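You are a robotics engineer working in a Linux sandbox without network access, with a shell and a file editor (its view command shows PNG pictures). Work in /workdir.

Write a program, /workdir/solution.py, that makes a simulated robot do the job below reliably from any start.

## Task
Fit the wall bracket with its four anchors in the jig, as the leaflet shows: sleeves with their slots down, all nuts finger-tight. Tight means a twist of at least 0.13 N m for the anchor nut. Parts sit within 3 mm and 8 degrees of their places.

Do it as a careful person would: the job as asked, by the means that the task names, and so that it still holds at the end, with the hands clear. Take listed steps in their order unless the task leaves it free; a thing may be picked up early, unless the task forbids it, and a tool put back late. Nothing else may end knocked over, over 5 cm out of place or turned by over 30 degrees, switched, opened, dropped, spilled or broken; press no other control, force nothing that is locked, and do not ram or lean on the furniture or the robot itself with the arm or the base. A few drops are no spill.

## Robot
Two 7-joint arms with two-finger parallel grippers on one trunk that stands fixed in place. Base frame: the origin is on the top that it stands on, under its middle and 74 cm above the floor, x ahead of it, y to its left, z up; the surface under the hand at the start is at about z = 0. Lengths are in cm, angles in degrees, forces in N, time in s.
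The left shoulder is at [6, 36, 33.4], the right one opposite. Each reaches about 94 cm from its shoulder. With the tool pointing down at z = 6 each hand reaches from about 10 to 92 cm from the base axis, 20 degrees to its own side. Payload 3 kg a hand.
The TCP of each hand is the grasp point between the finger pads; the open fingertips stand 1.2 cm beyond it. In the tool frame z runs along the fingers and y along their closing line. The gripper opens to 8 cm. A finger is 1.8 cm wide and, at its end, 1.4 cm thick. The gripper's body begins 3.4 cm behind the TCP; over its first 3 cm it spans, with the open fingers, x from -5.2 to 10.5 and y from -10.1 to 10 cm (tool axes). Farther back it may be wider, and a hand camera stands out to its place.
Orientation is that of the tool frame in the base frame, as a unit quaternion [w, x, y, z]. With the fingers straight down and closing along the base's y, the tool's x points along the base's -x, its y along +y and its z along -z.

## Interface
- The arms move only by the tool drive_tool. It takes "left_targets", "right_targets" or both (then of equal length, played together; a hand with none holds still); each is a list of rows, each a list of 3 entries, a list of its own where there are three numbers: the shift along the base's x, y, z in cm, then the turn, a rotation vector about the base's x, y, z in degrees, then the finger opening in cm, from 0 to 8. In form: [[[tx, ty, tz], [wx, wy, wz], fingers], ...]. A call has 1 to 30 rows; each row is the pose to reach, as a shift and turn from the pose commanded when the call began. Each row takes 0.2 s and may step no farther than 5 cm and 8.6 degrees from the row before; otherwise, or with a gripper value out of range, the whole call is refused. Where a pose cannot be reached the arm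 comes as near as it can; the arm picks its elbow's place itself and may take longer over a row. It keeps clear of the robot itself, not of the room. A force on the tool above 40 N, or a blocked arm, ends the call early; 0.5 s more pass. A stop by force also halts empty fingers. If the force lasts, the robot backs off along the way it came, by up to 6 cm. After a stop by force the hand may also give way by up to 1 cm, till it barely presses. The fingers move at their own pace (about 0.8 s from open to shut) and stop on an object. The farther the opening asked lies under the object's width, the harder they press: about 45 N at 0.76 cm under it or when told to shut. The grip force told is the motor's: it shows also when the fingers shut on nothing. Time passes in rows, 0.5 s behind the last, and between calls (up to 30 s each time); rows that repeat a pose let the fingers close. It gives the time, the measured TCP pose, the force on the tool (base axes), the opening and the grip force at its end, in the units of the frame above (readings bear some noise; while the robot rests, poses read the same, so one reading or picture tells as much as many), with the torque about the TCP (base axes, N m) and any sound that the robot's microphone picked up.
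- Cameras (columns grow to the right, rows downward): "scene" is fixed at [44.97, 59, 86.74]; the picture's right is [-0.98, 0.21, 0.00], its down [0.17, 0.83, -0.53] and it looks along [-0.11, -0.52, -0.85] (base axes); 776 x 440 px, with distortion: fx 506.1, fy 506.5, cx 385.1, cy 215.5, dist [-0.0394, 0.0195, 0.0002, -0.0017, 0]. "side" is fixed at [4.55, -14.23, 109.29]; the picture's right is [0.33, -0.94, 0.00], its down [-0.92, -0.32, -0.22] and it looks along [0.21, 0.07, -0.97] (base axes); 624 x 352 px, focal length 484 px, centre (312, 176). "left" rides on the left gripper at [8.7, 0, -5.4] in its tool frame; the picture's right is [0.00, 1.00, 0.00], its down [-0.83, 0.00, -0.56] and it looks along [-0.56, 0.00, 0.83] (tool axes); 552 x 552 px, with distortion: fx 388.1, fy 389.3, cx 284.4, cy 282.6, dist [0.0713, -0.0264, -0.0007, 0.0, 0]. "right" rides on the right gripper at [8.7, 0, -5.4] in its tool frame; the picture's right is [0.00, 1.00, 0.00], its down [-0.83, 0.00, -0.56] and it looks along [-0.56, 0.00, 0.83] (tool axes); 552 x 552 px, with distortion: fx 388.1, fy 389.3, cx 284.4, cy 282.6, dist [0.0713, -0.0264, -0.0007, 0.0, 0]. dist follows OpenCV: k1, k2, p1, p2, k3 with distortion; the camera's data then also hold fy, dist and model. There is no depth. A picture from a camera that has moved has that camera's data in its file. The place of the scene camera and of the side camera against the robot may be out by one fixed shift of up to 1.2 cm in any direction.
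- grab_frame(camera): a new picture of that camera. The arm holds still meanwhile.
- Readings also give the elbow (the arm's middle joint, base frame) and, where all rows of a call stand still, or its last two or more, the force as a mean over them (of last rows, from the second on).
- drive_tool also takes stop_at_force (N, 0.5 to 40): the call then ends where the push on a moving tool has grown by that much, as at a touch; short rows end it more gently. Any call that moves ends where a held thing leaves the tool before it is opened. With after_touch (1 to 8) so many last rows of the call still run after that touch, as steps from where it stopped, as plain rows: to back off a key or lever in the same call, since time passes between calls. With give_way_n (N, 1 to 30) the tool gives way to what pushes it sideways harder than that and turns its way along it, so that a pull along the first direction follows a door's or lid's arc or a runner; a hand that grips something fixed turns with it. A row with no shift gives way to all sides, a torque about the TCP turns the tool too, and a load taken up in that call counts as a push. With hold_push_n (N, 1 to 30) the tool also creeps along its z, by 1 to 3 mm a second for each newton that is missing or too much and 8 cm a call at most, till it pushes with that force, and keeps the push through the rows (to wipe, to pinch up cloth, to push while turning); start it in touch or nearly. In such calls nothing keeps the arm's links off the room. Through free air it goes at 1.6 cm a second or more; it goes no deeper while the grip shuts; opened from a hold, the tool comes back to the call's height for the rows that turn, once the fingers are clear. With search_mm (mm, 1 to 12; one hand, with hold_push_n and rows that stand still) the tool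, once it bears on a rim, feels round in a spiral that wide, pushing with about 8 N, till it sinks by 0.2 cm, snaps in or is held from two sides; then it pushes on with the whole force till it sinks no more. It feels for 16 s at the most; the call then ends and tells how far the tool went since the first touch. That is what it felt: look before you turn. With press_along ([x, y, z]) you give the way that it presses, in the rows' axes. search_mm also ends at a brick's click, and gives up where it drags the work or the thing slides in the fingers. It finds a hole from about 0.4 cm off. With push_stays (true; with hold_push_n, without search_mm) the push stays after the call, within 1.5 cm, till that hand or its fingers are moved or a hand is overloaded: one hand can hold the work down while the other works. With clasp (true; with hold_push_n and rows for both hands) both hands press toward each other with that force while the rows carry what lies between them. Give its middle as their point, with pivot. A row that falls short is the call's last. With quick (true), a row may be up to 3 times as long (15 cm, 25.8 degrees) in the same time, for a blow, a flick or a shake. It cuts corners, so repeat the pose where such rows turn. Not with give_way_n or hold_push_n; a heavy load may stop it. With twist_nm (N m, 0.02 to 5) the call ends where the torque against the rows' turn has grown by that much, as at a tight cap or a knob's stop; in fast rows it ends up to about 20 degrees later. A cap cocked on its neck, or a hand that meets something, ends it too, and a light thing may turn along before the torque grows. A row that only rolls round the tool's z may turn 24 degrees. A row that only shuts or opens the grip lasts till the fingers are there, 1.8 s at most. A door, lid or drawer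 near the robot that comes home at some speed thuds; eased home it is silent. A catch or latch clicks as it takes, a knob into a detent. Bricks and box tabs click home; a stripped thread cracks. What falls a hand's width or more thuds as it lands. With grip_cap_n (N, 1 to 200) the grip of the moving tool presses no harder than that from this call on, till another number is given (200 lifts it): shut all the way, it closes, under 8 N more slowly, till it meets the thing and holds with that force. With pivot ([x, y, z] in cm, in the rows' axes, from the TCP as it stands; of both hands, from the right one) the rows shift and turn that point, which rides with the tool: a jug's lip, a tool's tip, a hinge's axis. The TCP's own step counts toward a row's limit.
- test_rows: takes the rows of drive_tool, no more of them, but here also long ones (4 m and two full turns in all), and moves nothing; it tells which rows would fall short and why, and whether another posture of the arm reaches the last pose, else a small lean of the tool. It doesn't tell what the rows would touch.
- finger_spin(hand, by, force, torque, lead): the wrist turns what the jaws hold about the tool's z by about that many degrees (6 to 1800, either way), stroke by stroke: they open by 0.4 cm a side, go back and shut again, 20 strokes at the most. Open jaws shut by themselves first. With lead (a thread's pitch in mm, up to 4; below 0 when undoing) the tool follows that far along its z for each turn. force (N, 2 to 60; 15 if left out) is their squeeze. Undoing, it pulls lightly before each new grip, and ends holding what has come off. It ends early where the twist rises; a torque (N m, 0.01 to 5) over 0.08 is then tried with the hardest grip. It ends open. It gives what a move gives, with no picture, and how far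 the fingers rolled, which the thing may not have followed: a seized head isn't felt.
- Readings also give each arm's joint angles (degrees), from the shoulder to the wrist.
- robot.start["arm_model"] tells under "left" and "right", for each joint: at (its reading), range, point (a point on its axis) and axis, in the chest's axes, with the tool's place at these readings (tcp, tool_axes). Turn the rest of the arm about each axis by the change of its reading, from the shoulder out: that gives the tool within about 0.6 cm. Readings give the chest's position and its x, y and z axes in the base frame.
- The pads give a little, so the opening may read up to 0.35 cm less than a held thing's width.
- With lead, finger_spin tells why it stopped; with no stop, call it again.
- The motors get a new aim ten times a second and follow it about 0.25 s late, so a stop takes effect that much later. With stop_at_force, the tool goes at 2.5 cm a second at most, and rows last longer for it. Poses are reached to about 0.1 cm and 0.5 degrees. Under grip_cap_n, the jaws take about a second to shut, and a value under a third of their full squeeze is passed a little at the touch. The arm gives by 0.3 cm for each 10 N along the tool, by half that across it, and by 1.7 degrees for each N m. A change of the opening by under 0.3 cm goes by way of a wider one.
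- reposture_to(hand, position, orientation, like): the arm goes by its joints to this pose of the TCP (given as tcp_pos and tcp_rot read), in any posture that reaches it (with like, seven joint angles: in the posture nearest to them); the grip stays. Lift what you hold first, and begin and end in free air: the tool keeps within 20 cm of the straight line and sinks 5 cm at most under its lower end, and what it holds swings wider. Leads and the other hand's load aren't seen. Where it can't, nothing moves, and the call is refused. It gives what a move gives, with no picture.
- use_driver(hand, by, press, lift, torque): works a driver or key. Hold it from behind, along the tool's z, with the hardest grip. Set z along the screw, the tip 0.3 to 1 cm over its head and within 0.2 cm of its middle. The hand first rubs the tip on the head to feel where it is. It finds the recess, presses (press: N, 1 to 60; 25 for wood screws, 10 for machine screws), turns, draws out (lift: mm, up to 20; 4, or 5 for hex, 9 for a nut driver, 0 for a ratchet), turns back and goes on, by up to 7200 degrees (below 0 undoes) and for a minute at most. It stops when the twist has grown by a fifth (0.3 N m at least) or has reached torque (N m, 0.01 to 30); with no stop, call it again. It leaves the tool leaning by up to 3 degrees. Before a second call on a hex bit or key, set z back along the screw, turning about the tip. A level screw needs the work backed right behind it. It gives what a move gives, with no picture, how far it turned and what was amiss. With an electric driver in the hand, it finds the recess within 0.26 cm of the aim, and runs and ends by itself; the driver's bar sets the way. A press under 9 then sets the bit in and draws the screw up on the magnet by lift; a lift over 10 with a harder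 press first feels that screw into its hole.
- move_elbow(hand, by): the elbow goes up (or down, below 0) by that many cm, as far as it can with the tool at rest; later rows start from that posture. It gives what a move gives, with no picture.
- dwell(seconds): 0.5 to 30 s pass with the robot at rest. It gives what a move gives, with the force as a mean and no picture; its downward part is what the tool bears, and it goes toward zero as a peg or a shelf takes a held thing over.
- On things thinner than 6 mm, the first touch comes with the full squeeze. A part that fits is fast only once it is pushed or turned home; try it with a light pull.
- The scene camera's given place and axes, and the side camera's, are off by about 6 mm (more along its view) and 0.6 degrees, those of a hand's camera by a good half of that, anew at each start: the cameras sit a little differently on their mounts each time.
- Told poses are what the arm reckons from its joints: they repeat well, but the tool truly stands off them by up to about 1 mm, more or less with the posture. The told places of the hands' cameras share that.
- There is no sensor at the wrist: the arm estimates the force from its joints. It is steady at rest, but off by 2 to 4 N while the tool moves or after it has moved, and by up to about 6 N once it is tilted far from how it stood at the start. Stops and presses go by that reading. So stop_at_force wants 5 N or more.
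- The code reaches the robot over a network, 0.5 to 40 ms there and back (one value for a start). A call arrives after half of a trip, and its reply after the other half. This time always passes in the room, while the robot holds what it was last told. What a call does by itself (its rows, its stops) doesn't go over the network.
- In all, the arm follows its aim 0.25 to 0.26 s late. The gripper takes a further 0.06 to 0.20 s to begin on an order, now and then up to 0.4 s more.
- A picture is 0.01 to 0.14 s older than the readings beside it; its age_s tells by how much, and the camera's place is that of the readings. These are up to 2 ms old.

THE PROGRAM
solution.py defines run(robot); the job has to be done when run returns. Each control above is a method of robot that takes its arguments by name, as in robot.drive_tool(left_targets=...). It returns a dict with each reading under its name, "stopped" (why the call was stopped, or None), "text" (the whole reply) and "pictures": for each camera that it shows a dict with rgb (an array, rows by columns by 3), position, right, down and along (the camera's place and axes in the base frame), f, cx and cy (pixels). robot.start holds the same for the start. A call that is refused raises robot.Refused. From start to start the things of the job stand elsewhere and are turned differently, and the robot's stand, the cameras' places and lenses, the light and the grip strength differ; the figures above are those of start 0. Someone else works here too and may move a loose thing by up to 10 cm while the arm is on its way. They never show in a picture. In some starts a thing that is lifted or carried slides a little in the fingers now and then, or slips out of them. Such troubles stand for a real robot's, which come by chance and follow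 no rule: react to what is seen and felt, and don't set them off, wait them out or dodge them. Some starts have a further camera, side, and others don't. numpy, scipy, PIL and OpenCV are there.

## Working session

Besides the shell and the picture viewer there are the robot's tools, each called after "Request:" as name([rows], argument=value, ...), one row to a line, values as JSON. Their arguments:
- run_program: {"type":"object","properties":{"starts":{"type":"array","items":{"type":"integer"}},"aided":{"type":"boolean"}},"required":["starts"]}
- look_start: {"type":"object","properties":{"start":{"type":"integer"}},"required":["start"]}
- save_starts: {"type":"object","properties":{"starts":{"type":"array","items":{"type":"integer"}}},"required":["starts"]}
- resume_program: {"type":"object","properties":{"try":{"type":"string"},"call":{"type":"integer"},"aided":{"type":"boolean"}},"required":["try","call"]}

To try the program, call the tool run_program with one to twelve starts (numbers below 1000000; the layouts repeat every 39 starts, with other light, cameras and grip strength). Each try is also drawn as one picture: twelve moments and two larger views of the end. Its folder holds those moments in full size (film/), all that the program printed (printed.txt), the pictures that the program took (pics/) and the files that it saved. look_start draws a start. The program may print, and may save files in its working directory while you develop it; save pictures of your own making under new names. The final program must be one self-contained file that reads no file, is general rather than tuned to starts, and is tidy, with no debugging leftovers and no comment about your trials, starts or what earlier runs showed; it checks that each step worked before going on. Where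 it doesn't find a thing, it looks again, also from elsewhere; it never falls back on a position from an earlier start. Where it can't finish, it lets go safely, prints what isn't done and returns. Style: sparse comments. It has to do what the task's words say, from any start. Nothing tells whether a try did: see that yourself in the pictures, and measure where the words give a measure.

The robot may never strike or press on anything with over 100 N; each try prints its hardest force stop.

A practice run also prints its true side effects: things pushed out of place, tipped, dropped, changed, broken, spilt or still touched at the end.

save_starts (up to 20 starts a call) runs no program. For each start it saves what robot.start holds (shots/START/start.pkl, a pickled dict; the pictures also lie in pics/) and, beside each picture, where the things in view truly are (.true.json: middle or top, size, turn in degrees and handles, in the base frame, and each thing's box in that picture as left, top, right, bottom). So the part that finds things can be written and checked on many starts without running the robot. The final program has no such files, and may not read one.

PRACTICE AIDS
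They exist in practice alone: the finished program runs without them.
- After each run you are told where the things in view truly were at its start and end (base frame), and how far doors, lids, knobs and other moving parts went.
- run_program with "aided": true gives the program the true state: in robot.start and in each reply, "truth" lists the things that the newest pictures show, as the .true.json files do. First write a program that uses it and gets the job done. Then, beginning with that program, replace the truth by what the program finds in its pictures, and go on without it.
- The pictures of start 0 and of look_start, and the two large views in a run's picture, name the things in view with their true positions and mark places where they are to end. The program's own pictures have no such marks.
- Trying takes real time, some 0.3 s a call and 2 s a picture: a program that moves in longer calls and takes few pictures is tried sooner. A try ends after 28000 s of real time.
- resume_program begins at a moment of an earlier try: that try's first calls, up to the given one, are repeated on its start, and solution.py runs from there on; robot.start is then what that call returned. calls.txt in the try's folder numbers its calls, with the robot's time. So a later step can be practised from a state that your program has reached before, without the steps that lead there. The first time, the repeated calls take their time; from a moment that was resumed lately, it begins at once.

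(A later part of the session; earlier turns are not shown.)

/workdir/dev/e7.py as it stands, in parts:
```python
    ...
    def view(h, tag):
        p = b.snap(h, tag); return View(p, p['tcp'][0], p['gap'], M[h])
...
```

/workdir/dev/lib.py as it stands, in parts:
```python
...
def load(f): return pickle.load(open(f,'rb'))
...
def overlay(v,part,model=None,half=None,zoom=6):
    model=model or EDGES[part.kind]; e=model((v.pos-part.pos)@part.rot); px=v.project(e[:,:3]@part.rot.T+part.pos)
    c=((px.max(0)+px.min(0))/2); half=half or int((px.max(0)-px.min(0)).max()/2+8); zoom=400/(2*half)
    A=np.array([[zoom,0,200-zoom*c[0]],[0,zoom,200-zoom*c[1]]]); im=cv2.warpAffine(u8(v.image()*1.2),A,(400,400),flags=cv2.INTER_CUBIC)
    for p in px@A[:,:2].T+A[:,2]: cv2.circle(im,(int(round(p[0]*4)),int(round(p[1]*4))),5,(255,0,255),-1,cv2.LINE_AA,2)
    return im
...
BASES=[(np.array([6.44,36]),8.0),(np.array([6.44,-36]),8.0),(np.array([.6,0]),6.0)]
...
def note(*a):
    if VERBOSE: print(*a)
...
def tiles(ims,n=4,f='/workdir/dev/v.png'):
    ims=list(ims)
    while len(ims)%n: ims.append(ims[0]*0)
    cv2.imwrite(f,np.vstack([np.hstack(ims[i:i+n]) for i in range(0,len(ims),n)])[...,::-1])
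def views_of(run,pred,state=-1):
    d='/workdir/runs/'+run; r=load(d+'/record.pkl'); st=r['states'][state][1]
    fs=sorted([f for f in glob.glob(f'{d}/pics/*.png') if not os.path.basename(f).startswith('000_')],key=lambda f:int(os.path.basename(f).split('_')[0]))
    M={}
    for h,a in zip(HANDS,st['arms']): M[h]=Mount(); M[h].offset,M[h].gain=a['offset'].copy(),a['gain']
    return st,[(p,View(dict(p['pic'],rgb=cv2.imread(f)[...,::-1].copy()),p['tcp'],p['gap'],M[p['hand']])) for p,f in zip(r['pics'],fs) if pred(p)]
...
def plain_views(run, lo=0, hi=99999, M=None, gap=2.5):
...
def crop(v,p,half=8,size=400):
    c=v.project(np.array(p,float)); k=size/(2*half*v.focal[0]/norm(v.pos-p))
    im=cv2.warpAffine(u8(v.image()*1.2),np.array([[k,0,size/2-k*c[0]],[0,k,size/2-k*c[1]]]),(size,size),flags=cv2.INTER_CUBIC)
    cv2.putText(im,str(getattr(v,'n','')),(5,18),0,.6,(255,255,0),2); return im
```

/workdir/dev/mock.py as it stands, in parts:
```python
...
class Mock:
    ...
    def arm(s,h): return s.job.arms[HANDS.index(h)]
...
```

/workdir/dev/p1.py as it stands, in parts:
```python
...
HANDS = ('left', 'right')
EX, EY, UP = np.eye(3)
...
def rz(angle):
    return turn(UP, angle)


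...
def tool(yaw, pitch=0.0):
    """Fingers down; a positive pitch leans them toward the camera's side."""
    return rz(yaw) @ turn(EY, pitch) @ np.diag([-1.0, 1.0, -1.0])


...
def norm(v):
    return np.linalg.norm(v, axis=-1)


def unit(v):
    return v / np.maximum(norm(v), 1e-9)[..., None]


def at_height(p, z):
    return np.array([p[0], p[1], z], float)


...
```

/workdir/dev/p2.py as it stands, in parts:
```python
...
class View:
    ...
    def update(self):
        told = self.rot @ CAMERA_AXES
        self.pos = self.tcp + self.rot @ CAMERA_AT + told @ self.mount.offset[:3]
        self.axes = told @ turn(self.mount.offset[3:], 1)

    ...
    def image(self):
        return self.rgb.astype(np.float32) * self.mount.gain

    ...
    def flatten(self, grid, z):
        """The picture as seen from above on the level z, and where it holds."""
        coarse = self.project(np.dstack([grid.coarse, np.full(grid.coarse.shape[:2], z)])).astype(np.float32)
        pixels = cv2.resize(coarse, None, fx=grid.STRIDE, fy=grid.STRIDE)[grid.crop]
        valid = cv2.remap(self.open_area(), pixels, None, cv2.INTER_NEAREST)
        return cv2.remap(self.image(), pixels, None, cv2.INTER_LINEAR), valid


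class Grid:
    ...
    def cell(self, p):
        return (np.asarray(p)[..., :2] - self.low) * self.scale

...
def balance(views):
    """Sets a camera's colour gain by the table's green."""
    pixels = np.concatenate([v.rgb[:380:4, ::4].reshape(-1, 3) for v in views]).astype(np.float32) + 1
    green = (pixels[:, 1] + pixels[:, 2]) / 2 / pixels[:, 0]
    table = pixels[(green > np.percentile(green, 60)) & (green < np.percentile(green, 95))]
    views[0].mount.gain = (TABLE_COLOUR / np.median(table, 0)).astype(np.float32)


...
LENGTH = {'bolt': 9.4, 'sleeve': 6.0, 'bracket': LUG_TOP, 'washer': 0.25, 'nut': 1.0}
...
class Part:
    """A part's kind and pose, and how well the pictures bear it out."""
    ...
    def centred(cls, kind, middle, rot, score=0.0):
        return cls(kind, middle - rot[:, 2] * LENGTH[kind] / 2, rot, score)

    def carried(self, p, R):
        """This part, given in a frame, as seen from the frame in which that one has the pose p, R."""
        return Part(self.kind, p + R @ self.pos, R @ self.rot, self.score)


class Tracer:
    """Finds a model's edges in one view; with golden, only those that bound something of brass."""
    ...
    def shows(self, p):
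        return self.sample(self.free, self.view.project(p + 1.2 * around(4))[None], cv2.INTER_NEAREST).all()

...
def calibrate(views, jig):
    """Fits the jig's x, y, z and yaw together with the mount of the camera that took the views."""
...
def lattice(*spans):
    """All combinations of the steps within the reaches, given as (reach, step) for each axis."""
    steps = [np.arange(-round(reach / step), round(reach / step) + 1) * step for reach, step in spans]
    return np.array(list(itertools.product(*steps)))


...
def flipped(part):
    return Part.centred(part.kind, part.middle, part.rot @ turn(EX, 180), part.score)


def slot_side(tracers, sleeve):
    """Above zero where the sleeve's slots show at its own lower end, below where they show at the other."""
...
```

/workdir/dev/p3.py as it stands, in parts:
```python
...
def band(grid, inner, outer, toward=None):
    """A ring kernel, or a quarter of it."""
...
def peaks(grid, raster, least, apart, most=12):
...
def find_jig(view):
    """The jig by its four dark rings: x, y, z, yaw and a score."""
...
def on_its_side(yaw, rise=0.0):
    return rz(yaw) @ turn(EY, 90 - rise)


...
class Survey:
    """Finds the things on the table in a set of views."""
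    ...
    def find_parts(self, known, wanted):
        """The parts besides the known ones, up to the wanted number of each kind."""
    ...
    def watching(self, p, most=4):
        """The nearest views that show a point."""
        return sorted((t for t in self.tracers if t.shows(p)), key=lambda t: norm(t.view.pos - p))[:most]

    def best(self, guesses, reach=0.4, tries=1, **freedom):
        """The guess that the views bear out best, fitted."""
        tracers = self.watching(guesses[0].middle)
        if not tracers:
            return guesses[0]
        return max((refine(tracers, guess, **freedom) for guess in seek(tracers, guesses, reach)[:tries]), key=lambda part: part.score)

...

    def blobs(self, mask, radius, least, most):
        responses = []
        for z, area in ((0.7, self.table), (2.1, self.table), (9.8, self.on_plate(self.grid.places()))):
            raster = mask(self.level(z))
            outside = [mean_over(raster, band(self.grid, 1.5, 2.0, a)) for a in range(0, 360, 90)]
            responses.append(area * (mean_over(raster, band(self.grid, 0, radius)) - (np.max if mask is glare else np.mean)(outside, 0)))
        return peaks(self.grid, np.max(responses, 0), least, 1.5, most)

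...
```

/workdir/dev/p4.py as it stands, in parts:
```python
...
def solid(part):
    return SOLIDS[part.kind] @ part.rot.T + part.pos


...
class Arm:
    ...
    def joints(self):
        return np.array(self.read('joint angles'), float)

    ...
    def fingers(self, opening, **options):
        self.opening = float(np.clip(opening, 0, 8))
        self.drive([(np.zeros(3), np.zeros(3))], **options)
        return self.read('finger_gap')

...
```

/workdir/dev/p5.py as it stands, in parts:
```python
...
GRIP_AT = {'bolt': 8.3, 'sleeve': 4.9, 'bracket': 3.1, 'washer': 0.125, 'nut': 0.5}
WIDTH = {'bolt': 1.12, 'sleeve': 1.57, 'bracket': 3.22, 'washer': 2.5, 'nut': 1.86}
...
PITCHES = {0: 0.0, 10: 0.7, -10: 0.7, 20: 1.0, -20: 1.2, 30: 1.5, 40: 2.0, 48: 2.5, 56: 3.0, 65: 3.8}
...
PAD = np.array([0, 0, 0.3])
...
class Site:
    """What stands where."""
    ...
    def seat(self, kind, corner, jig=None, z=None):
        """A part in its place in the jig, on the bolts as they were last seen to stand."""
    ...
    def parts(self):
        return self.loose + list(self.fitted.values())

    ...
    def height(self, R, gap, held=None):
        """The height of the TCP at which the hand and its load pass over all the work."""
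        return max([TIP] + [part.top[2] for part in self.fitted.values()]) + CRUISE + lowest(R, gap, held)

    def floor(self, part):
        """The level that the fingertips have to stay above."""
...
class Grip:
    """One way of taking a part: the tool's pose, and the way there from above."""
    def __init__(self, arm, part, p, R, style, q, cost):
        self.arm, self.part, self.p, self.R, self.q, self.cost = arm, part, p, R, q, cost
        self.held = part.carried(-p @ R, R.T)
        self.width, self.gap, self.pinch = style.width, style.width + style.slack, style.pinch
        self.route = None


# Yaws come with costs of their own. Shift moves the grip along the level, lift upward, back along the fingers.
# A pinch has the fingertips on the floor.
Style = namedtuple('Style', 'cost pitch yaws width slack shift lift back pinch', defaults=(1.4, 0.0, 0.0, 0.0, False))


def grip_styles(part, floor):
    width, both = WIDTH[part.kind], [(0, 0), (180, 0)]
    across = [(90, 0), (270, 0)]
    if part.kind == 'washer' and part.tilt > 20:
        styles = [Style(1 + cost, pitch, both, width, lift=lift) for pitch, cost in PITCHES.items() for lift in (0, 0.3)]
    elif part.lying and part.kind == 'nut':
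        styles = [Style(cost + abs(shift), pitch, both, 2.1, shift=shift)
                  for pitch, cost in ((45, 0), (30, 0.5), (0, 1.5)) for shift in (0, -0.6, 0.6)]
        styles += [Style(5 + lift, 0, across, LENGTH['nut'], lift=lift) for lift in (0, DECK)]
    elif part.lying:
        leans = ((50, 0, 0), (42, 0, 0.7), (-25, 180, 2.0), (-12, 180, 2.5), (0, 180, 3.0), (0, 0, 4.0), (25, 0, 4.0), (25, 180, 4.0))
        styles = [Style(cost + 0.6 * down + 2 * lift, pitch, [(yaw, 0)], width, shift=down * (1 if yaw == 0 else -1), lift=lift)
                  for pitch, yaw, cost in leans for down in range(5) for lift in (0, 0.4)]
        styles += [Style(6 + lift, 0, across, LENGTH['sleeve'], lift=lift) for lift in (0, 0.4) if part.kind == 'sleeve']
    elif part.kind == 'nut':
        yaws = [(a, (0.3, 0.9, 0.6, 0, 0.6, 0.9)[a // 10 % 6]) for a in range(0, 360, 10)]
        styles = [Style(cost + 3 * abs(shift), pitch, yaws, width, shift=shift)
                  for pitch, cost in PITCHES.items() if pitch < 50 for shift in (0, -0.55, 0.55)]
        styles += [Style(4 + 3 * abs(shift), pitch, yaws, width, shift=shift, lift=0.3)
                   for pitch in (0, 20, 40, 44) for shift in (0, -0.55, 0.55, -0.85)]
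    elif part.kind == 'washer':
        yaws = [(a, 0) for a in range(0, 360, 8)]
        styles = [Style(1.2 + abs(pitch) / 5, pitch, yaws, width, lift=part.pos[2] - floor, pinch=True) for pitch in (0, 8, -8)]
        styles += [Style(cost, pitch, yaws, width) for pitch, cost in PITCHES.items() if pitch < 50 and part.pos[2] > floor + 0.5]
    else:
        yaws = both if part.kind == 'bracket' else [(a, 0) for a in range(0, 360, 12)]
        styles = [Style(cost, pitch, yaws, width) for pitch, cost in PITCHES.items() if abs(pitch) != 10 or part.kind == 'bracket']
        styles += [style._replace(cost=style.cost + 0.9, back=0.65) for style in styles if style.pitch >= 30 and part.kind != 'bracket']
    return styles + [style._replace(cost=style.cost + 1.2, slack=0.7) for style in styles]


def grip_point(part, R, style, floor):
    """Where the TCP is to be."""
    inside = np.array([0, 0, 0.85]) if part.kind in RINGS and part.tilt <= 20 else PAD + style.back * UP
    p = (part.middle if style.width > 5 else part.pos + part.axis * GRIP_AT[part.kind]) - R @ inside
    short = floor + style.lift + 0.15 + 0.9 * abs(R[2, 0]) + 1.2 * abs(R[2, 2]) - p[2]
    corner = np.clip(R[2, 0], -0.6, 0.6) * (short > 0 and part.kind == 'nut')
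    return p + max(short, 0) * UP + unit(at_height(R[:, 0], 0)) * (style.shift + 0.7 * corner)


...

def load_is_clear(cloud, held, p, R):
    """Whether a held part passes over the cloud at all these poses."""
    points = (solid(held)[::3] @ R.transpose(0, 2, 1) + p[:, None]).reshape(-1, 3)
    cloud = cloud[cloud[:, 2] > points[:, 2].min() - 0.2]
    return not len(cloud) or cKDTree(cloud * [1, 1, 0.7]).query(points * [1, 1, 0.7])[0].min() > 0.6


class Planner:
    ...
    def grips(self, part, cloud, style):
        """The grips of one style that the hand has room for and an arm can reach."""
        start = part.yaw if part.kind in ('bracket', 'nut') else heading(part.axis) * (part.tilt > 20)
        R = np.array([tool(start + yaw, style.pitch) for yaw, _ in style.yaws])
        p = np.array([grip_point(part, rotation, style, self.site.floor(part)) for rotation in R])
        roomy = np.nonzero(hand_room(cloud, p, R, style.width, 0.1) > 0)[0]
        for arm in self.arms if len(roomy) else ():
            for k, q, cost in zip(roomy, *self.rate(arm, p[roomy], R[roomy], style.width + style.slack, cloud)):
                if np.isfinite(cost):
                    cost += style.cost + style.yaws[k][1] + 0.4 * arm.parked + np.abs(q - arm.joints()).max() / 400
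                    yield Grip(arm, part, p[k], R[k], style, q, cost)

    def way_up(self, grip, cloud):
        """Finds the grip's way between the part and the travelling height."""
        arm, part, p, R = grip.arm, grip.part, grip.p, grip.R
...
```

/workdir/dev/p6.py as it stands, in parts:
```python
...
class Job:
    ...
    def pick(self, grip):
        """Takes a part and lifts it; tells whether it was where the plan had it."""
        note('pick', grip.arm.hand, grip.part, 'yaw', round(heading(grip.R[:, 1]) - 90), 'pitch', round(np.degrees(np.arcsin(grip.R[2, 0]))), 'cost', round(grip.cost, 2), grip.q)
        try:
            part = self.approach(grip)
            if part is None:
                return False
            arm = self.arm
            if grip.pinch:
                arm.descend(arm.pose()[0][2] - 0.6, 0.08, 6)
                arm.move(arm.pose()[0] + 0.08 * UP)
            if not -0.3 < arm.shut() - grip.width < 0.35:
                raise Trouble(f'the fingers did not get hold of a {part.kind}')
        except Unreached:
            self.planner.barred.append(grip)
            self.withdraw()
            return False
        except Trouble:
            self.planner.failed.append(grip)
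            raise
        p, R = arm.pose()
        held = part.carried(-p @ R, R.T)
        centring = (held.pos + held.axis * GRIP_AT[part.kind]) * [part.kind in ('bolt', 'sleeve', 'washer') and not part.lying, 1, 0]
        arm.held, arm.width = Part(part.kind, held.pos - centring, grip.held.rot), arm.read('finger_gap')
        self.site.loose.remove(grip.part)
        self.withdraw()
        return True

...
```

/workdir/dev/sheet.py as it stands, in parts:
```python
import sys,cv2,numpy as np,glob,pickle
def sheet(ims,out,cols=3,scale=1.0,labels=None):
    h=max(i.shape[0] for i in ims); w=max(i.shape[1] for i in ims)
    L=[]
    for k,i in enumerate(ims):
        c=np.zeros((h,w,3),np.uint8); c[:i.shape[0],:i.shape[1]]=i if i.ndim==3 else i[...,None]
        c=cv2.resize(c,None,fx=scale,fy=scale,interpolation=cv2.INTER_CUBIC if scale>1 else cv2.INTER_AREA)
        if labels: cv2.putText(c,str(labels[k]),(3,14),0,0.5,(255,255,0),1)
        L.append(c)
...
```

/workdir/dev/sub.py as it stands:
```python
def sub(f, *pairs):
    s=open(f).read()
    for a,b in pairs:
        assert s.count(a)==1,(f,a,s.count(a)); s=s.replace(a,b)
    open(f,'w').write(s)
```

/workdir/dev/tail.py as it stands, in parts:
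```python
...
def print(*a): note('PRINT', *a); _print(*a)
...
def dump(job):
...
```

```bash
cd /workdir/dev; mkdir -p bak23; cp p*.py bak23/; python3 - <<'E'
from sub import sub
sub('p5.py',
("""        self.held = part.carried(-p @ R, R.T)
        self.width, self.gap, self.pinch = style.width, style.width + style.slack, style.pinch
        self.route = None
""","""        self.width, self.gap, self.pinch, self.skew = style.width, style.width + style.slack, style.pinch, style.skew
        self.held, self.route = self.gripped(part, p, R), None

    def gripped(self, part, p, R):
        \"\"\"The part in the tool frame, once the closing fingers have turned it their way.\"\"\"
        pivot = p + R @ PAD
        return part.carried(pivot - rz(self.skew) @ pivot, rz(self.skew)).carried(-p @ R, R.T)
"""),
("""# Yaws come with costs of their own. Shift moves the grip along the level, lift upward, back along the fingers.
# A pinch has the fingertips on the floor.
Style = namedtuple('Style', 'cost pitch yaws width slack shift lift back pinch', defaults=(1.4, 0.0, 0.0, 0.0, False))
""","""# Yaws come with costs of their own. Shift moves the grip along the level, lift upward, back along the fingers, down along the part.
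# A pinch has the fingertips on the floor. With a skew, the fingers turn a lying part by that angle as they close.
Style = namedtuple('Style', 'cost pitch yaws width slack shift lift back down skew pinch', defaults=(1.4, 0, 0, 0, 0, 0, False))
LEANS = ((50, 0, 0), (42, 0, 0.7), (-25, 180, 2.0), (-12, 180, 2.5), (0, 180, 3.0), (0, 0, 4.0), (25, 0, 4.0), (25, 180, 4.0),
         (35, 0, 4.5), (38, 180, 5.0), (50, 180, 5.0), (60, 0, 5.5), (60, 180, 6.0))


def lying_styles(part):
    \"\"\"Grips on a bolt or a sleeve that lies or leans.\"\"\"
    width, downs = WIDTH[part.kind], (0, 1, 2, 3, 4) + (5, 5.5) * (part.kind == 'bolt')
    styles = [Style(cost + 0.6 * down + 2 * lift, pitch, [(yaw, 0)], width, down=down, lift=lift)
              for pitch, yaw, cost in LEANS for down in downs for lift in (0, 0.4)]
    for skew in (25, -25, 45, -45, 60, -60) if part.tilt > 80 else ():
        slack = 0.7 + (width + 1.8 * abs(np.sin(np.radians(skew)))) / np.cos(np.radians(skew)) - width
        styles += [Style(6 + abs(skew) / 10 + abs(pitch) / 25 + lift, pitch, [(skew, 0), (skew + 180, 0)], width, slack, down=down, lift=lift, skew=skew)
                   for pitch in (0, 22, 38, 52) for down in downs[::2] for lift in (0, 0.35)]
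    if part.kind == 'sleeve':
        styles += [Style(6 + pitch / 25 + lift, pitch, [(90, 0), (270, 0)], LENGTH['sleeve'], lift=lift)
                   for pitch in (0, 20, 35, 48, 60) for lift in (0, 0.4)]
    return styles
"""),
("""    elif part.lying:
        leans = ((50, 0, 0), (42, 0, 0.7), (-25, 180, 2.0), (-12, 180, 2.5), (0, 180, 3.0), (0, 0, 4.0), (25, 0, 4.0), (25, 180, 4.0))
        styles = [Style(cost + 0.6 * down + 2 * lift, pitch, [(yaw, 0)], width, shift=down * (1 if yaw == 0 else -1), lift=lift)
                  for pitch, yaw, cost in leans for down in range(5) for lift in (0, 0.4)]
        styles += [Style(6 + lift, 0, across, LENGTH['sleeve'], lift=lift) for lift in (0, 0.4) if part.kind == 'sleeve']
""","""    elif part.kind in ('bolt', 'sleeve') and part.tilt > 20:
        styles = lying_styles(part)
"""),
("""        styles += [Style(cost, pitch, yaws, width) for pitch, cost in PITCHES.items() if pitch < 50 and part.pos[2] > floor + 0.5]
""","""        styles += [Style(4 + pitch / 10, pitch, yaws, width, shift=0.6, lift=part.pos[2] - floor, pinch=True) for pitch in (18, 30, 45)]
        styles += [Style(cost, pitch, yaws, width) for pitch, cost in PITCHES.items() if pitch < 50 and part.pos[2] > floor + 0.5]
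"""),
("for style in styles]\n\n\ndef grip_point","for style in styles if not style.skew]\n\n\ndef grip_point"),
("part.pos + part.axis * GRIP_AT[part.kind]) - R @ inside","part.pos + part.axis * (GRIP_AT[part.kind] - style.down)) - R @ inside"),
("""                if np.isfinite(cost):
                    cost += style.cost + style.yaws[k][1] + 0.4 * arm.parked + np.abs(q - arm.joints()).max() / 400
                    yield Grip(arm, part, p[k], R[k], style, q, cost)
""","""                cost += style.cost + style.yaws[k][1] + 0.4 * arm.parked + np.abs(q - arm.joints()).max() / 400
                grip = Grip(arm, part, p[k], R[k], style, q, cost)
                if np.isfinite(cost) and (not style.skew or has_room(cloud, grip.held.carried(p[k], R[k]))):
                    yield grip
"""),
("""def load_is_clear(""",'''def has_room(cloud, part):
    """Whether a part can lie in its place without running into the cloud."""
    points = solid(part)
    cloud = cloud[(cloud[:, 2] > points[:, 2].min() + 0.3) & (cloud[:, 2] < points[:, 2].max() + 2.5)]
    return not len(cloud) or cKDTree(cloud[:, :2]).query(points[:, :2])[0].min() > 0.3


def load_is_clear('''))
sub('p6.py',("        held = part.carried(-p @ R, R.T)\n        centring","        held = grip.gripped(part, p, R)\n        centring"))
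E
python3 - <<'E'
import sys; sys.path.insert(0,'/workdir/dev')
from lib import *
R=tool(0,30); print(R, R[2,0], unit(at_height(R[:,0],0)))
w=Part('washer',[0,0,0])
for pitch in (8,18,30,45):
    R=tool(0,pitch); p=grip_point(w,R,Style(0,pitch,[],2.5,shift=.6*(pitch>8)),0); C=p+np.array([[x,0,1.2] for x in (-.9,.9)])@R.T; print(pitch,p,C)
E
(timeout 500 python3 mc.py 1 250 > m1.txt 2>&1 & timeout 500 python3 mc.py 2 250 > m2.txt 2>&1; wait); cat m1.txt m2.txt | cut -c1-170
```

```text
[[-0.87  0.   -0.5 ]
 [ 0.    1.    0.  ]
 [ 0.5   0.   -0.87]] 0.49999999999999994 [-1.  0.  0.]
8 [0.12 0.   1.46] [[ 0.84  0.    0.15]
 [-0.94  0.    0.4 ]]
18 [-0.34  0.    1.57] [[ 0.15  0.    0.15]
 [-1.56  0.    0.71]]
30 [-0.18  0.    1.64] [[ 0.    0.    0.15]
 [-1.55  0.    1.05]]
45 [0.   0.   1.63] [[-0.21  0.    0.15]
 [-1.48  0.    1.42]]
0 11 <sleeve [39.92 24.12  0.8 ] y98 t90 s0.00> base 35.2 jig 10.0 near 0.6 {}
2 29 <sleeve [17.61 36.22  0.8 ] y-79 t90 s0.00> base 11.2 jig 23.2 near 4.3 {'rack': 12}
13 22 <bolt [14.01 41.2   0.8 ] y115 t92 s0.00> base 9.5 jig 26.6 near 0.7 {'rack': 7}
16 5 <bolt [23.23 47.35  0.8 ] y120 t92 s0.00> base 20.6 jig 30.7 near 1.3 {'pegs': 13, 'rack': 6}
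25 7 <nut [18.09  5.8   0.5 ] y29 t0 s0.00> base 31.7 jig 9.3 near 1.7 {}
28 32 <nut [ 9.34 -0.15  0.5 ] y49 t0 s0.00> base 35.3 jig 24.1 near 0.0 {}
32 14 <sleeve [23.16 22.6   0.8 ] y94 t90 s0.00> base 21.0 jig 10.0 near 1.7 {}
33 14 <bolt [20.45 48.37  0.8 ] y-63 t92 s0.00> base 19.1 jig 32.5 near 0.8 {'rack': 7}
56 38 <sleeve [17.24 35.43  0.8 ] y-140 t90 s0.00> base 10.7 jig 22.9 near 3.9 {'rack': 13}
75 27 <bolt [13.03  6.94  0.8 ] y-80 t92 s0.00> base 29.1 jig 21.0 near 0.8 {'rack': 8}
82 14 <nut [24.5  26.87  0.5 ] y56 t0 s0.00> base 19.9 jig 11.6 near 0.4 {}
89 31 <sleeve [ 8.15 24.46  0.8 ] y-31 t90 s0.00> base 11.0 jig 29.0 near 6.8 {}
105 13 <washer [34.74 -3.74  0.12] y24 t0 s0.00> base 42.3 jig 12.0 near 0.3 {'washers': 14}
107 4 <sleeve [18.7  46.85  0.8 ] y-155 t90 s0.00> base 16.8 jig 31.7 near 0.7 {'rack': 9}
108 21 <washer [ 23.35 -10.1    0.12] y1 t0 s0.00> base 30.3 jig 11.8 near 1.3 {'washers': 14}
116 37 <bolt [17.2  32.63  0.8 ] y111 t92 s0.00> base 11.0 jig 37.7 near 0.7 {'rack': 9}
122 26 <bolt [17.46 36.21  0.8 ] y-106 t92 s0.00> base 11.0 jig 31.8 near 0.7 {'rack': 8}
130 2 <sleeve [ 26.26 -12.6    0.8 ] y142 t90 s0.00> base 30.1 jig 12.1 near 0.5 {}
144 6 <bolt [19.   32.76  0.8 ] y-90 t92 s0.00> base 12.8 jig 28.0 near 1.1 {'rack': 6}
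145 9 <washer [26.54 -2.87  0.12] y58 t0 s0.00> base 38.1 jig 12.2 near 0.7 {}
149 37 <washer [23.52 -6.46  0.12] y31 t0 s0.00> base 33.5 jig 9.6 near 1.1 {}
154 20 <bolt [25.25 30.81  0.8 ] y57 t92 s0.00> base 19.3 jig 23.8 near 0.6 {'pegs': 9, 'rack': 5}
160 7 <washer [ 27.95 -10.47   0.12] y37 t0 s0.00> base 32.8 jig 13.5 near 0.5 {'washers': 11}
177 13 <washer [23.13  4.79  0.12] y5 t0 s0.00> base 34.8 jig 9.5 near 1.5 {}
198 0 <sleeve [21.12 28.52  0.8 ] y153 t90 s0.00> base 16.1 jig 32.4 near 1.9 {'rack': 14}
203 21 <bolt [22.44 19.73  0.8 ] y68 t92 s0.00> base 22.3 jig 23.7 near 1.4 {'pegs': 14, 'rack': 6}
204 8 <bolt [18.58 35.71  0.8 ] y-128 t92 s0.00> base 12.1 jig 22.2 near 1.2 {'rack': 9}
207 0 <washer [ 32.58 -18.4    0.12] y51 t0 s0.00> base 31.1 jig 16.4 near 0.5 {'washers': 9}
210 38 <sleeve [17.15 31.64  0.8 ] y1 t90 s0.00> base 11.3 jig 20.2 near 4.1 {}
212 26 <bolt [24.43 31.27  0.8 ] y-120 t92 s0.00> base 18.4 jig 24.5 near 0.4 {'pegs': 10, 'rack': 6}
213 20 <bolt [24.31 29.18  0.8 ] y59 t92 s0.00> base 18.8 jig 22.5 near 0.7 {'pegs': 11, 'rack': 5}
223 7 <nut [12.12  3.09  0.5 ] y33 t0 s0.00> base 32.7 jig 14.8 near 2.8 {}
226 8 <sleeve [18.95 33.5   0.8 ] y-73 t90 s0.00> base 12.6 jig 20.3 near 4.3 {'rack': 11}
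242 19 <bolt [13.79 19.39  0.8 ] y-121 t92 s0.00> base 17.5 jig 36.4 near 0.7 {'rack': 5}
243 14 <washer [14.04  1.77  0.12] y16 t0 s0.00> base 34.4 jig 24.2 near 0.6 {'washers': 13}
244 9 <bolt [22.76 24.    0.8 ] y-122 t92 s0.00> base 19.8 jig 18.5 near 0.3 {'rack': 8}
{'bolt': [14, 41], 'sleeve': [10, 103], 'bracket': [0, 0], 'washer': [8, 65], 'nut': [4, 41]} 57
7 32 <washer [31.72 -8.33  0.12] y21 t0 s0.00> base 36.9 jig 16.3 near 0.5 {'washers': 10}
11 17 <sleeve [23.67 10.64  0.8 ] y102 t90 s0.00> base 30.1 jig 8.8 near 0.9 {}
17 38 <sleeve [17.61 31.64  0.8 ] y-134 t90 s0.00> base 11.7 jig 19.9 near 3.7 {}
35 30 <nut [ 17.76 -28.03   0.5 ] y3 t0 s0.00> base 13.4 jig 21.5 near 0.4 {'washers': 12}
36 17 <bolt [19.7  41.75  0.8 ] y-112 t92 s0.00> base 14.7 jig 35.9 near 1.4 {'rack': 9}
51 37 <sleeve [23.78 -6.3   0.8 ] y100 t90 s0.00> base 33.8 jig 9.3 near 0.8 {}
63 7 <bolt [17.9  35.19  0.8 ] y97 t92 s0.00> base 11.4 jig 33.4 near 0.6 {'rack': 7}
64 35 <sleeve [17.34 47.41  0.8 ] y-166 t90 s0.00> base 16.2 jig 32.9 near 2.1 {'rack': 8}
93 16 <nut [28.03 29.9   0.5 ] y41 t0 s0.00> base 22.2 jig 12.6 near 0.7 {'rack': 12}
95 21 <washer [24.2  -6.91  0.12] y26 t0 s0.00> base 33.4 jig 9.2 near 0.4 {}
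106 38 <sleeve [19.72 32.76  0.8 ] y98 t90 s0.00> base 13.5 jig 19.2 near 3.4 {'rack': 14}
107 2 <nut [39.47 -0.17  0.5 ] y6 t0 s0.00> base 48.2 jig 7.6 near 0.3 {}
115 16 <washer [6.54 3.84 0.12] y54 t0 s0.00> base 31.5 jig 29.2 near 0.1 {'washers': 11}
118 2 <sleeve [41.64 11.04  0.8 ] y-66 t90 s0.00> base 42.7 jig 16.2 near 0.4 {'pegs': 14}
128 27 <sleeve [26.02 22.02  0.8 ] y81 t90 s0.00> base 23.6 jig 24.7 near 0.3 {'pegs': 5, 'rack': 12}
132 27 <bolt [22.32 11.69  0.8 ] y-106 t92 s0.00> base 28.4 jig 16.8 near 0.4 {'rack': 5}
142 9 <bolt [35.69 20.42  0.8 ] y165 t92 s0.00> base 32.8 jig 13.0 near 1.1 {'pegs': 13}
147 28 <sleeve [16.62 32.64  0.8 ] y-82 t90 s0.00> base 10.5 jig 21.2 near 6.4 {}
152 18 <nut [ 7.41 -0.96  0.5 ] y7 t0 s0.00> base 34.3 jig 31.1 near 0.1 {}
180 9 <bolt [17.45 32.1   0.8 ] y60 t92 s0.00> base 11.4 jig 28.2 near 0.8 {'rack': 6}
214 23 <bolt [14.27 44.93  0.8 ] y-18 t92 s0.00> base 12.4 jig 41.0 near 6.5 {}
215 3 <sleeve [17.08 26.94  0.8 ] y-81 t90 s0.00> base 13.5 jig 17.4 near 2.8 {}
220 0 <bolt [12.04 13.96  0.8 ] y-102 t92 s0.00> base 22.1 jig 25.5 near 0.9 {'rack': 6}
226 28 <bolt [27.12 31.8   0.8 ] y-162 t92 s0.00> base 20.9 jig 14.6 near 0.4 {'rack': 12}
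228 3 <sleeve [17.75 28.46  0.8 ] y-27 t90 s0.00> base 13.2 jig 17.7 near 2.4 {'rack': 14}
247 28 <bolt [16.82 41.83  0.8 ] y-32 t92 s0.00> base 12.2 jig 28.2 near 2.2 {'rack': 9}
{'bolt': [9, 54], 'sleeve': [10, 104], 'bracket': [0, 0], 'washer': [3, 45], 'nut': [4, 47]} 56
```

```bash
cd /workdir/dev; cat >> lib.py <<'E'
def plain_surveys(run):
    """the surveys of a run of the final build: jig, list of view lists"""
    V=plain_views(run,gap=8.0); jig=find_jig(V[0])[0]; J=[]
    first=next(v.n for v in V[1:] if abs(v.pos[2]-40)<.2)
    for h in HANDS:
        W=[v for v in V[1:] if v.hand==h and v.n<first]; jig=calibrate(W,jig)[0]; J.append(jig)
    S=[[]]
    for v in V:
        v.update()
        if abs(v.pos[2]-40)<.2: S[-1].append(v)
        elif S[-1]: S.append([])
        if len(S[-1])==14: S.append([])
    for h in HANDS: balance([v for v in S[0] if v.hand==h])
    for s in S[1:]:
        for v in s: v.gap=2.6
    return np.mean(J,0),[s for s in S if s]
E
python3 - <<'E'
from sub import sub
sub('p3.py',
("""    def blobs(self""",'''    def stack(self, mask, heights):
        """For each height, how much the views agree on something slender of the mask's colour, off the known parts."""
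        layers, cloud = [], cKDTree(np.vstack([solid(part) for part in self.parts] + [-99 * UP]))
        for z in heights:
            images, valid = map(np.array, zip(*(view.flatten(self.rough, z) for view in self.views)))
            layer = ((mask(images) * valid).sum(0) / np.maximum(valid.sum(0), 1)).astype(np.float32)
            layer = cv2.morphologyEx(cv2.GaussianBlur(layer, (0, 0), 0.7), cv2.MORPH_TOPHAT, np.uint8(band(self.rough, 0, 1.5) > 0.5))
            places = np.dstack([self.rough.places(), np.full(self.rough.shape, z)])
            layers.append(layer * self.table[::2, ::2] * (cloud.query(places, distance_upper_bound=1)[0] > 0.7))
        return np.array(layers)

    def strays(self, kind, mask):
        """Bolts or sleeves that lie or lean at any height."""
        heights, along = np.arange(0.6, 9, 0.7), np.linspace(-0.47, 0.47, 9) * LENGTH[kind]
        stack = self.stack(mask, heights)
        turns = [on_its_side(yaw, slope) for slope in range(0, 70, 8) for yaw in range(0, 360 if slope else 180, 8)]
        for p, _ in peaks(self.rough, cv2.GaussianBlur(stack.max(0), (0, 0), 4) * self.table[::2, ::2], 0.1, 4, 5):
            middles, found = lattice((2.4, 0.4), (2.4, 0.4), (2.45, 0.35)) + at_height(p, 3.1), []
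            for R in turns:
                points = middles + along[:, None, None] * R[:, 2]
                cells = [(points[..., 2] - heights[0]) / 0.7, *np.moveaxis(self.rough.cell(points), -1, 0)]
                scores = np.sqrt(map_coordinates(stack, cells, order=1, mode='nearest')).mean(0) * (points[0, :, 2] > 0.5)
                found.append(Part.centred(kind, middles[scores.argmax()], R, scores.max()))
            guesses = sorted(found, key=lambda part: -part.score)[:6]
            note('   stray', p, guesses[0])
            if guesses[0].score > 0.5:
                part = self.best(guesses + [flipped(guess) for guess in guesses], 0.5, 5, rise=0.5, lean=6)
                part = self.best([part], 0.5, rise=0.3, lean=4)
                yield flipped(part) if kind == 'sleeve' and slot_side(self.watching(part.middle), part) < 0 else part

    def blobs(self'''))
E
cat > t_stray.py <<'E'
from lib import *
import lib
ims=[]
def go(name,V,jig,kind,fitted=()):
    S=Survey(V,[-4,jig[1]-63],[66,jig[1]+63],jig,BASES); w=dict(bolt=4,sleeve=4,bracket=1,washer=4,nut=4)
    for p in fitted: w[p.kind]-=1
    lib.VERBOSE=False; P=S.find_parts(fitted,w); old=[p for p in P if p.kind==kind and p.tilt>20]; lib.VERBOSE=True
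    S.parts=[p for p in S.parts if p not in old]; t=time.time()
    new=list(S.strays(kind,brass if kind=='bolt' else steel)); print(name,'old',old,'\n   new',new,round(time.time()-t,1))
    for p in sorted(new,key=lambda p:-p.score)[:1]: ims.extend(overlay(t.view,p) for t in S.watching(p.middle)[:2])
def seats(jig,kinds):
    s=Site(); s.jig=jig; return [s.seat(k,c) for k,n in kinds for c in range(n)]
if not os.path.exists('cases.pkl'):
    C=[]
    for run,kind,idx,f in (('023_start393','bolt',(3,6),[('bolt',3)]),('023_start397','sleeve',(1,4),[('bolt',4),('sleeve',3)]),('023_start394','sleeve',(0,),[]),('023_start400','sleeve',(0,),[])):
        jig,S=plain_surveys(run)
        for i in idx: C.append((run+' %d'%i,S[i],jig,kind,seats(jig,f)))
    for run,kind in (('018_start225','sleeve'),('020_start337','bolt'),('020_start342','bolt')):
        r=load(f'../runs/{run}/record.pkl'); st=r['states'][0][1]
        _,V=views_of(run,lambda p:"survey" in p["by"] and p["call"]>st["calls"],0); c=V[0][0]['call']; V=[v for p,v in V][:14]
        last=[s for _,s in r['states'] if s['calls']<c][-1]
        C.append((run,V,st['jig'],kind,[Part(*p) for p in last['fitted'].values()]))
    pickle.dump(C,open('cases.pkl','wb'))
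for c in load('cases.pkl'): go(*c)
tiles([cv2.resize(i,(260,260)) for i in ims],6)
E
python3 t_stray.py
```

```text
Traceback (most recent call last):
  File "/workdir/dev/t_stray.py", line 16, in <module>
    jig,S=plain_surveys(run)
          ~~~~~~~~~~~~~^^^^^
  File "/workdir/dev/lib.py", line 86, in plain_surveys
    for h in HANDS: balance([v for v in S[0] if v.hand==h])
                    ~~~~~~~^^^^^^^^^^^^^^^^^^^^^^^^^^^^^^^^
  File "p2.py", line 93, in balance
    pixels = np.concatenate([v.rgb[:380:4, ::4].reshape(-1, 3) for v in views]).astype(np.float32) + 1
             ~~~~~~~~~~~~~~^^^^^^^^^^^^^^^^^^^^^^^^^^^^^^^^^^^^^^^^^^^^^^^^^^^^
ValueError: need at least one array to concatenate
```

```bash
cd /workdir/dev; python3 - <<'E'
from lib import *
V=plain_views('023_start393',0,210); print([(v.n,v.hand[0],round(v.pos[2],1)) for v in V])
E
```

```text
[(7, 'l', np.float64(48.0)), (10, 'l', np.float64(24.5)), (12, 'l', np.float64(24.4)), (14, 'l', np.float64(24.4)), (17, 'l', np.float64(24.4)), (20, 'l', np.float64(24.4)), (23, 'l', np.float64(33.1)), (25, 'l', np.float64(27.4)), (32, 'r', np.float64(24.3)), (35, 'r', np.float64(24.4)), (37, 'r', np.float64(24.4)), (39, 'r', np.float64(24.3)), (42, 'r', np.float64(24.4)), (45, 'r', np.float64(33.0)), (47, 'r', np.float64(27.3)), (50, 'r', np.float64(21.0)), (54, 'r', np.float64(39.9)), (56, 'r', np.float64(40.0)), (58, 'r', np.float64(39.9)), (60, 'r', np.float64(40.0)), (67, 'l', np.float64(40.1)), (69, 'l', np.float64(40.1)), (71, 'l', np.float64(40.0)), (74, 'l', np.float64(40.1)), (76, 'l', np.float64(40.0)), (78, 'l', np.float64(40.0)), (80, 'l', np.float64(40.0)), (83, 'l', np.float64(40.1)), (85, 'l', np.float64(40.0)), (87, 'l', np.float64(40.0)), (92, 'l', np.float64(19.7)), (94, 'l', np.float64(9.9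)), (100, 'l', np.float64(19.7)), (112, 'l', np.float64(20.0)), (114, 'l', np.float64(10.1)), (120, 'l', np.float64(20.0)), (138, 'r', np.float64(29.5)), (140, 'r', np.float64(21.0)), (150, 'r', np.float64(39.9)), (152, 'r', np.float64(40.0)), (155, 'r', np.float64(40.0)), (157, 'r', np.float64(39.9)), (163, 'l', np.float64(40.1)), (165, 'l', np.float64(40.1)), (167, 'l', np.float64(40.0)), (169, 'l', np.float64(40.0)), (171, 'l', np.float64(40.0)), (173, 'l', np.float64(40.0)), (175, 'l', np.float64(40.0)), (178, 'l', np.float64(40.0)), (180, 'l', np.float64(40.0)), (182, 'l', np.float64(40.0)), (190, 'r', np.float64(29.5)), (195, 'r', np.float64(29.6)), (197, 'r', np.float64(21.0)), (201, 'r', np.float64(39.9)), (203, 'r', np.float64(39.9)), (205, 'r', np.float64(39.9)), (208, 'r', np.float64(40.0)), (210, 'r', np.float64(39.9))]
```

```bash
cd /workdir/dev; python3 - <<'E'
from sub import sub
sub('lib.py',("    first=next(v.n for v in V[1:] if abs(v.pos[2]-40)<.2)\n","    for v in V: v.high=abs(v.pos[2]-40)<.25\n    first=next(v.n for v in V[1:] if v.high)\n"),("        if abs(v.pos[2]-40)<.2: S","        if v.high: S"))
E
python3 t_stray.py
```

```text
   stray [22.67 35.7 ] <bolt [23.07 38.1   3.8 ] y80 t90 s0.95>
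   stray [16.33  3.03] <bolt [16.33  1.43  5.55] y-64 t26 s0.59>
   stray [17.   -2.63] <bolt [16.2  -1.83  4.5 ] y88 t26 s0.57>
   stray [20.   49.03] <bolt [20.4  48.23  5.55] y104 t26 s0.65>
   stray [35.   23.03] <bolt [34.2  21.43  4.5 ] y-120 t34 s0.49>
023_start393 3 old [] 
   new [<bolt [23.06 38.2   3.72] y79 t86 s0.47>, <bolt [16.25  3.95  5.92] y-96 t152 s0.44>, <bolt [16.82 -3.39  5.27] y-80 t23 s0.41>, <bolt [20.01 48.07  5.29] y95 t24 s0.35>] 6.0
   stray [22.67 35.7 ] <bolt [23.07 38.1   4.15] y80 t90 s0.96>
   stray [17.67 -1.97] <bolt [18.07 -3.57  5.55] y-56 t26 s0.58>
   stray [17.67 -6.63] <bolt [18.07 -6.63  4.5 ] y64 t26 s0.62>
   stray [16.67  7.7 ] <bolt [17.07  7.3   5.2 ] y8 t26 s0.52>
   stray [35.33 23.03] <bolt [34.93 21.83  5.55] y-24 t26 s0.46>
023_start393 6 old [] 
   new [<bolt [23.35 37.97  4.65] y-96 t42 s0.55>, <bolt [17.58 -4.09  5.66] y122 t153 s0.43>, <bolt [17.32 -4.71  4.23] y-110 t147 s0.42>, <bolt [16.46  7.59  4.52] y-18 t23 s0.39>] 5.7
   stray [65.67 62.04] <sleeve [68.07 62.84  0.65] y0 t90 s0.84>
   stray [16.67 26.04] <sleeve [16.27 26.44  1.35] y8 t74 s0.79>
   stray [ 35.33 -28.62] <sleeve [ 34.93 -27.42   1.7 ] y104 t66 s0.68>
   stray [ 49.   -31.62] <sleeve [ 50.2  -32.82   5.55] y112 t34 s0.62>
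   stray [ 56.67 -53.96] <sleeve [ 58.27 -54.76   5.2 ] y144 t42 s0.74>
023_start397 1 old [<sleeve [16.32 25.89  0.92] y15 t92 s0.53>] 
   new [<sleeve [67.64 62.8   0.63] y168 t90 s0.02>, <sleeve [16.37 25.81  1.15] y13 t90 s0.53>, <sleeve [ 35.05 -28.03   1.33] y-76 t119 s0.16>, <sleeve [ 50.2  -32.82   5.55] y112 t34 s0.62>, <sleeve [ 58.27 -54.76   5.2 ] y144 t42 s0.74>] 6.5
   stray [17.   26.04] <sleeve [16.2  26.04  1.35] y-160 t74 s0.72>
   stray [ 65.67 -19.62] <sleeve [ 68.07 -18.02   0.65] y0 t90 s0.46>
   stray [ 35.   -28.29] <sleeve [ 35.   -27.89   2.05] y104 t58 s0.64>
   stray [ 55.33 -19.62] <sleeve [ 56.13 -21.22   5.55] y112 t34 s0.40>
   stray [65.67 44.38] <sleeve [66.07 44.38  5.55] y0 t42 s0.52>
023_start397 4 old [<sleeve [66.57  5.25  0.81] y1 t91 s0.53>] 
   new [<sleeve [16.29 25.87  1.18] y12 t97 s0.49>, <sleeve [ 35.46 -27.68  -0.  ] y-87 t90 s0.17>, <sleeve [66.07 44.38  5.55] y0 t42 s0.52>] 5.5
   stray [35.67 30.62] <sleeve [35.67 31.02  1.35] y16 t90 s0.87>
   stray [ 55.   -39.38] <sleeve [ 57.4  -40.18   5.55] y160 t58 s0.47>
   stray [45.67 18.62] <sleeve [46.87 17.42  5.55] y-104 t74 s0.37>
   stray [ 1.33 75.96] <sleeve [-0.67 77.16  3.8 ] y-32 t34 s0.58>
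   stray [ 2.33 -7.71] <sleeve [ 1.93 -6.91  5.55] y-16 t58 s0.44>
023_start394 0 old [<sleeve [35.64 31.09  0.83] y21 t91 s0.49>] 
   new [<sleeve [35.64 31.05  0.83] y21 t92 s0.48>, <sleeve [-0.67 77.16  3.8 ] y-32 t34 s0.58>] 5.0
   stray [37.33 41.71] <sleeve [37.33 41.71  0.65] y176 t90 s0.90>
   stray [49.67 -6.96] <sleeve [50.07 -8.16  3.45] y120 t26 s0.72>
   stray [  0.   -50.62] <sleeve [ -0.4  -50.62   2.05] y40 t58 s0.61>
   stray [ 1.   -7.62] <sleeve [ 0.2  -6.42  5.55] y8 t34 s0.56>
   stray [36.   -2.29] <sleeve [36.8  -2.29  0.65] y0 t90 s0.50>
023_start400 0 old [<sleeve [37.02 42.05  0.73] y-9 t92 s0.44>] 
   new [<sleeve [36.98 42.01  0.61] y-9 t100 s0.48>, <sleeve [50.15 -7.9   3.46] y-73 t138 s0.28>, <sleeve [ -0.4  -50.62   2.05] y40 t58 s0.61>, <sleeve [ 0.2  -6.42  5.55] y8 t34 s0.56>, <sleeve [36.3  -2.1   0.27] y-0 t80 s0.29>] 5.8
   stray [65.67 35.68] <sleeve [68.07 36.08  5.55] y0 t90 s1.02>
   stray [53.67 16.35] <sleeve [53.27 16.35  5.55] y16 t42 s0.56>
   stray [ 33.33 -12.65] <sleeve [ 33.33 -12.65   2.4 ] y-160 t82 s0.86>
   stray [ 65.67 -70.32] <sleeve [ 68.07 -70.32   4.15] y0 t90 s1.04>
   stray [ 49.   -24.32] <sleeve [ 49.4  -23.12   3.1 ] y-128 t26 s0.69>
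018_start225 old [<sleeve [ 33.14 -12.78   1.97] y21 t89 s0.61>] 
   new [<sleeve [68.07 36.08  5.55] y0 t90 s1.02>, <sleeve [53.27 16.35  5.55] y16 t42 s0.56>, <sleeve [ 33.14 -12.77   1.96] y21 t89 s0.61>, <sleeve [ 67.51 -70.11   4.06] y-4 t99 s0.20>, <sleeve [ 49.46 -25.3    2.93] y-54 t152 s0.32>] 5.4
   stray [27.67  9.01] <bolt [25.27  9.01  2.05] y0 t74 s0.80>
   stray [22.67  9.01] <bolt [25.07  9.01  1.7 ] y0 t82 s0.81>
   stray [17.67  2.68] <bolt [18.07  2.28  4.5 ] y-72 t26 s0.60>
   stray [18.   -2.99] <bolt [17.6  -0.99  5.2 ] y64 t26 s0.62>
   stray [32.33 -4.99] <bolt [32.73 -6.99  4.5 ] y-72 t34 s0.49>
020_start337 old [<bolt [24.    9.02  2.79] y-4 t96 s0.42>] 
   new [<bolt [24.96  8.87  1.98] y179 t108 s0.57>, <bolt [24.96  8.87  1.99] y179 t108 s0.57>, <bolt [17.58  3.84  4.62] y73 t23 s0.41>, <bolt [17.88 -3.4   5.81] y104 t153 s0.41>] 6.2
   stray [ 30.67 -11.96] <bolt [ 29.87 -10.36   2.4 ] y96 t74 s0.91>
   stray [ 25.33 -46.29] <bolt [ 25.33 -45.49   4.5 ] y112 t26 s0.52>
   stray [ 24.33 -36.96] <bolt [ 24.33 -34.96   5.55] y96 t90 s0.50>
   stray [ 24.67 -41.96] <bolt [ 25.07 -42.36   5.55] y96 t90 s0.51>
   stray [ 24.   -31.96] <bolt [ 24.4  -31.56   5.2 ] y16 t26 s0.50>
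020_start342 old [<bolt [ 29.86 -10.48   2.39] y-82 t99 s0.50>] 
   new [<bolt [ 30.14 -10.53   2.4 ] y-83 t93 s0.47>, <bolt [ 25.83 -43.83   5.37] y-85 t92 s0.33>, <bolt [ 24.97 -37.49   4.31] y154 t155 s0.20>, <bolt [ 25.66 -42.51   5.3 ] y96 t90 s0.34>, <bolt [ 23.6  -34.04   4.26] y91 t145 s0.22>] 6.5
```

View /workdir/dev/v.png

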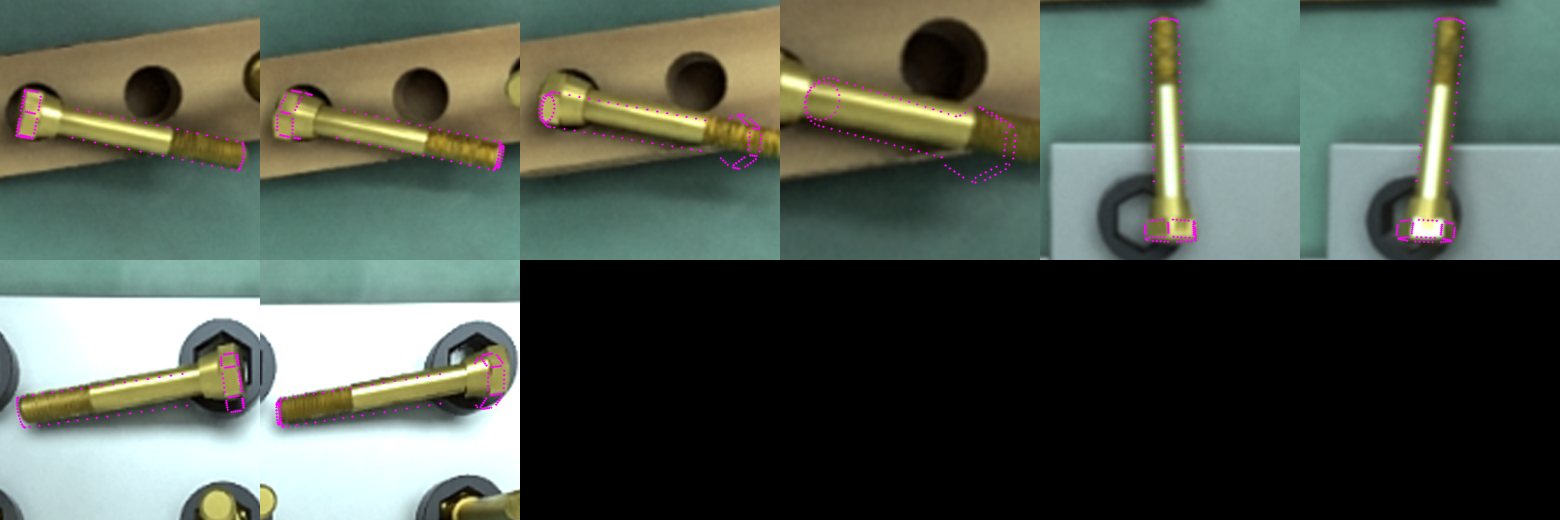

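```bash
cd /workdir/dev; cat > t_sl.py <<'E'
from lib import *
def disc(r): return cv2.getStructuringElement(cv2.MORPH_ELLIPSE,(2*int(r)+1,)*2)
def slender(view,kind,distance):
    scale=view.focal[0]/distance; im=cv2.GaussianBlur(view.image(),(0,0),0.08*scale)
    raster=cv2.morphologyEx((brass if kind=='bolt' else steel)(im),cv2.MORPH_CLOSE,disc(.3*scale))
    return np.clip(cv2.morphologyEx(raster,cv2.MORPH_TOPHAT,disc(1.3*scale))/.6,0,1)
P=[[23,38.1,3.8]]*2+[[16.3,26.1,.8]]*2+[[35.6,31.3,.8],[37.4,41.6,.8],[33.1,-12.8,2],[25,9,2],[30,-10.5,2.4]]
ims=[]
for (name,V,jig,kind,f),p in zip(load('cases.pkl'),P):
    p=np.array(p,float)
    for v in sorted([v for v in V if Tracer(v).shows(p)],key=lambda v:norm(v.pos-p))[:2]:
        a=crop(v,p,9,190); r=slender(v,kind,norm(v.pos-p)); rgb=v.rgb; g=v.mount.gain; v.rgb=np.dstack([r*200]*3)/g; ims+=[a,crop(v,p,9,190)]; v.rgb=rgb
tiles(ims,8)
E
python3 t_sl.py
```

```text
(no output)
```

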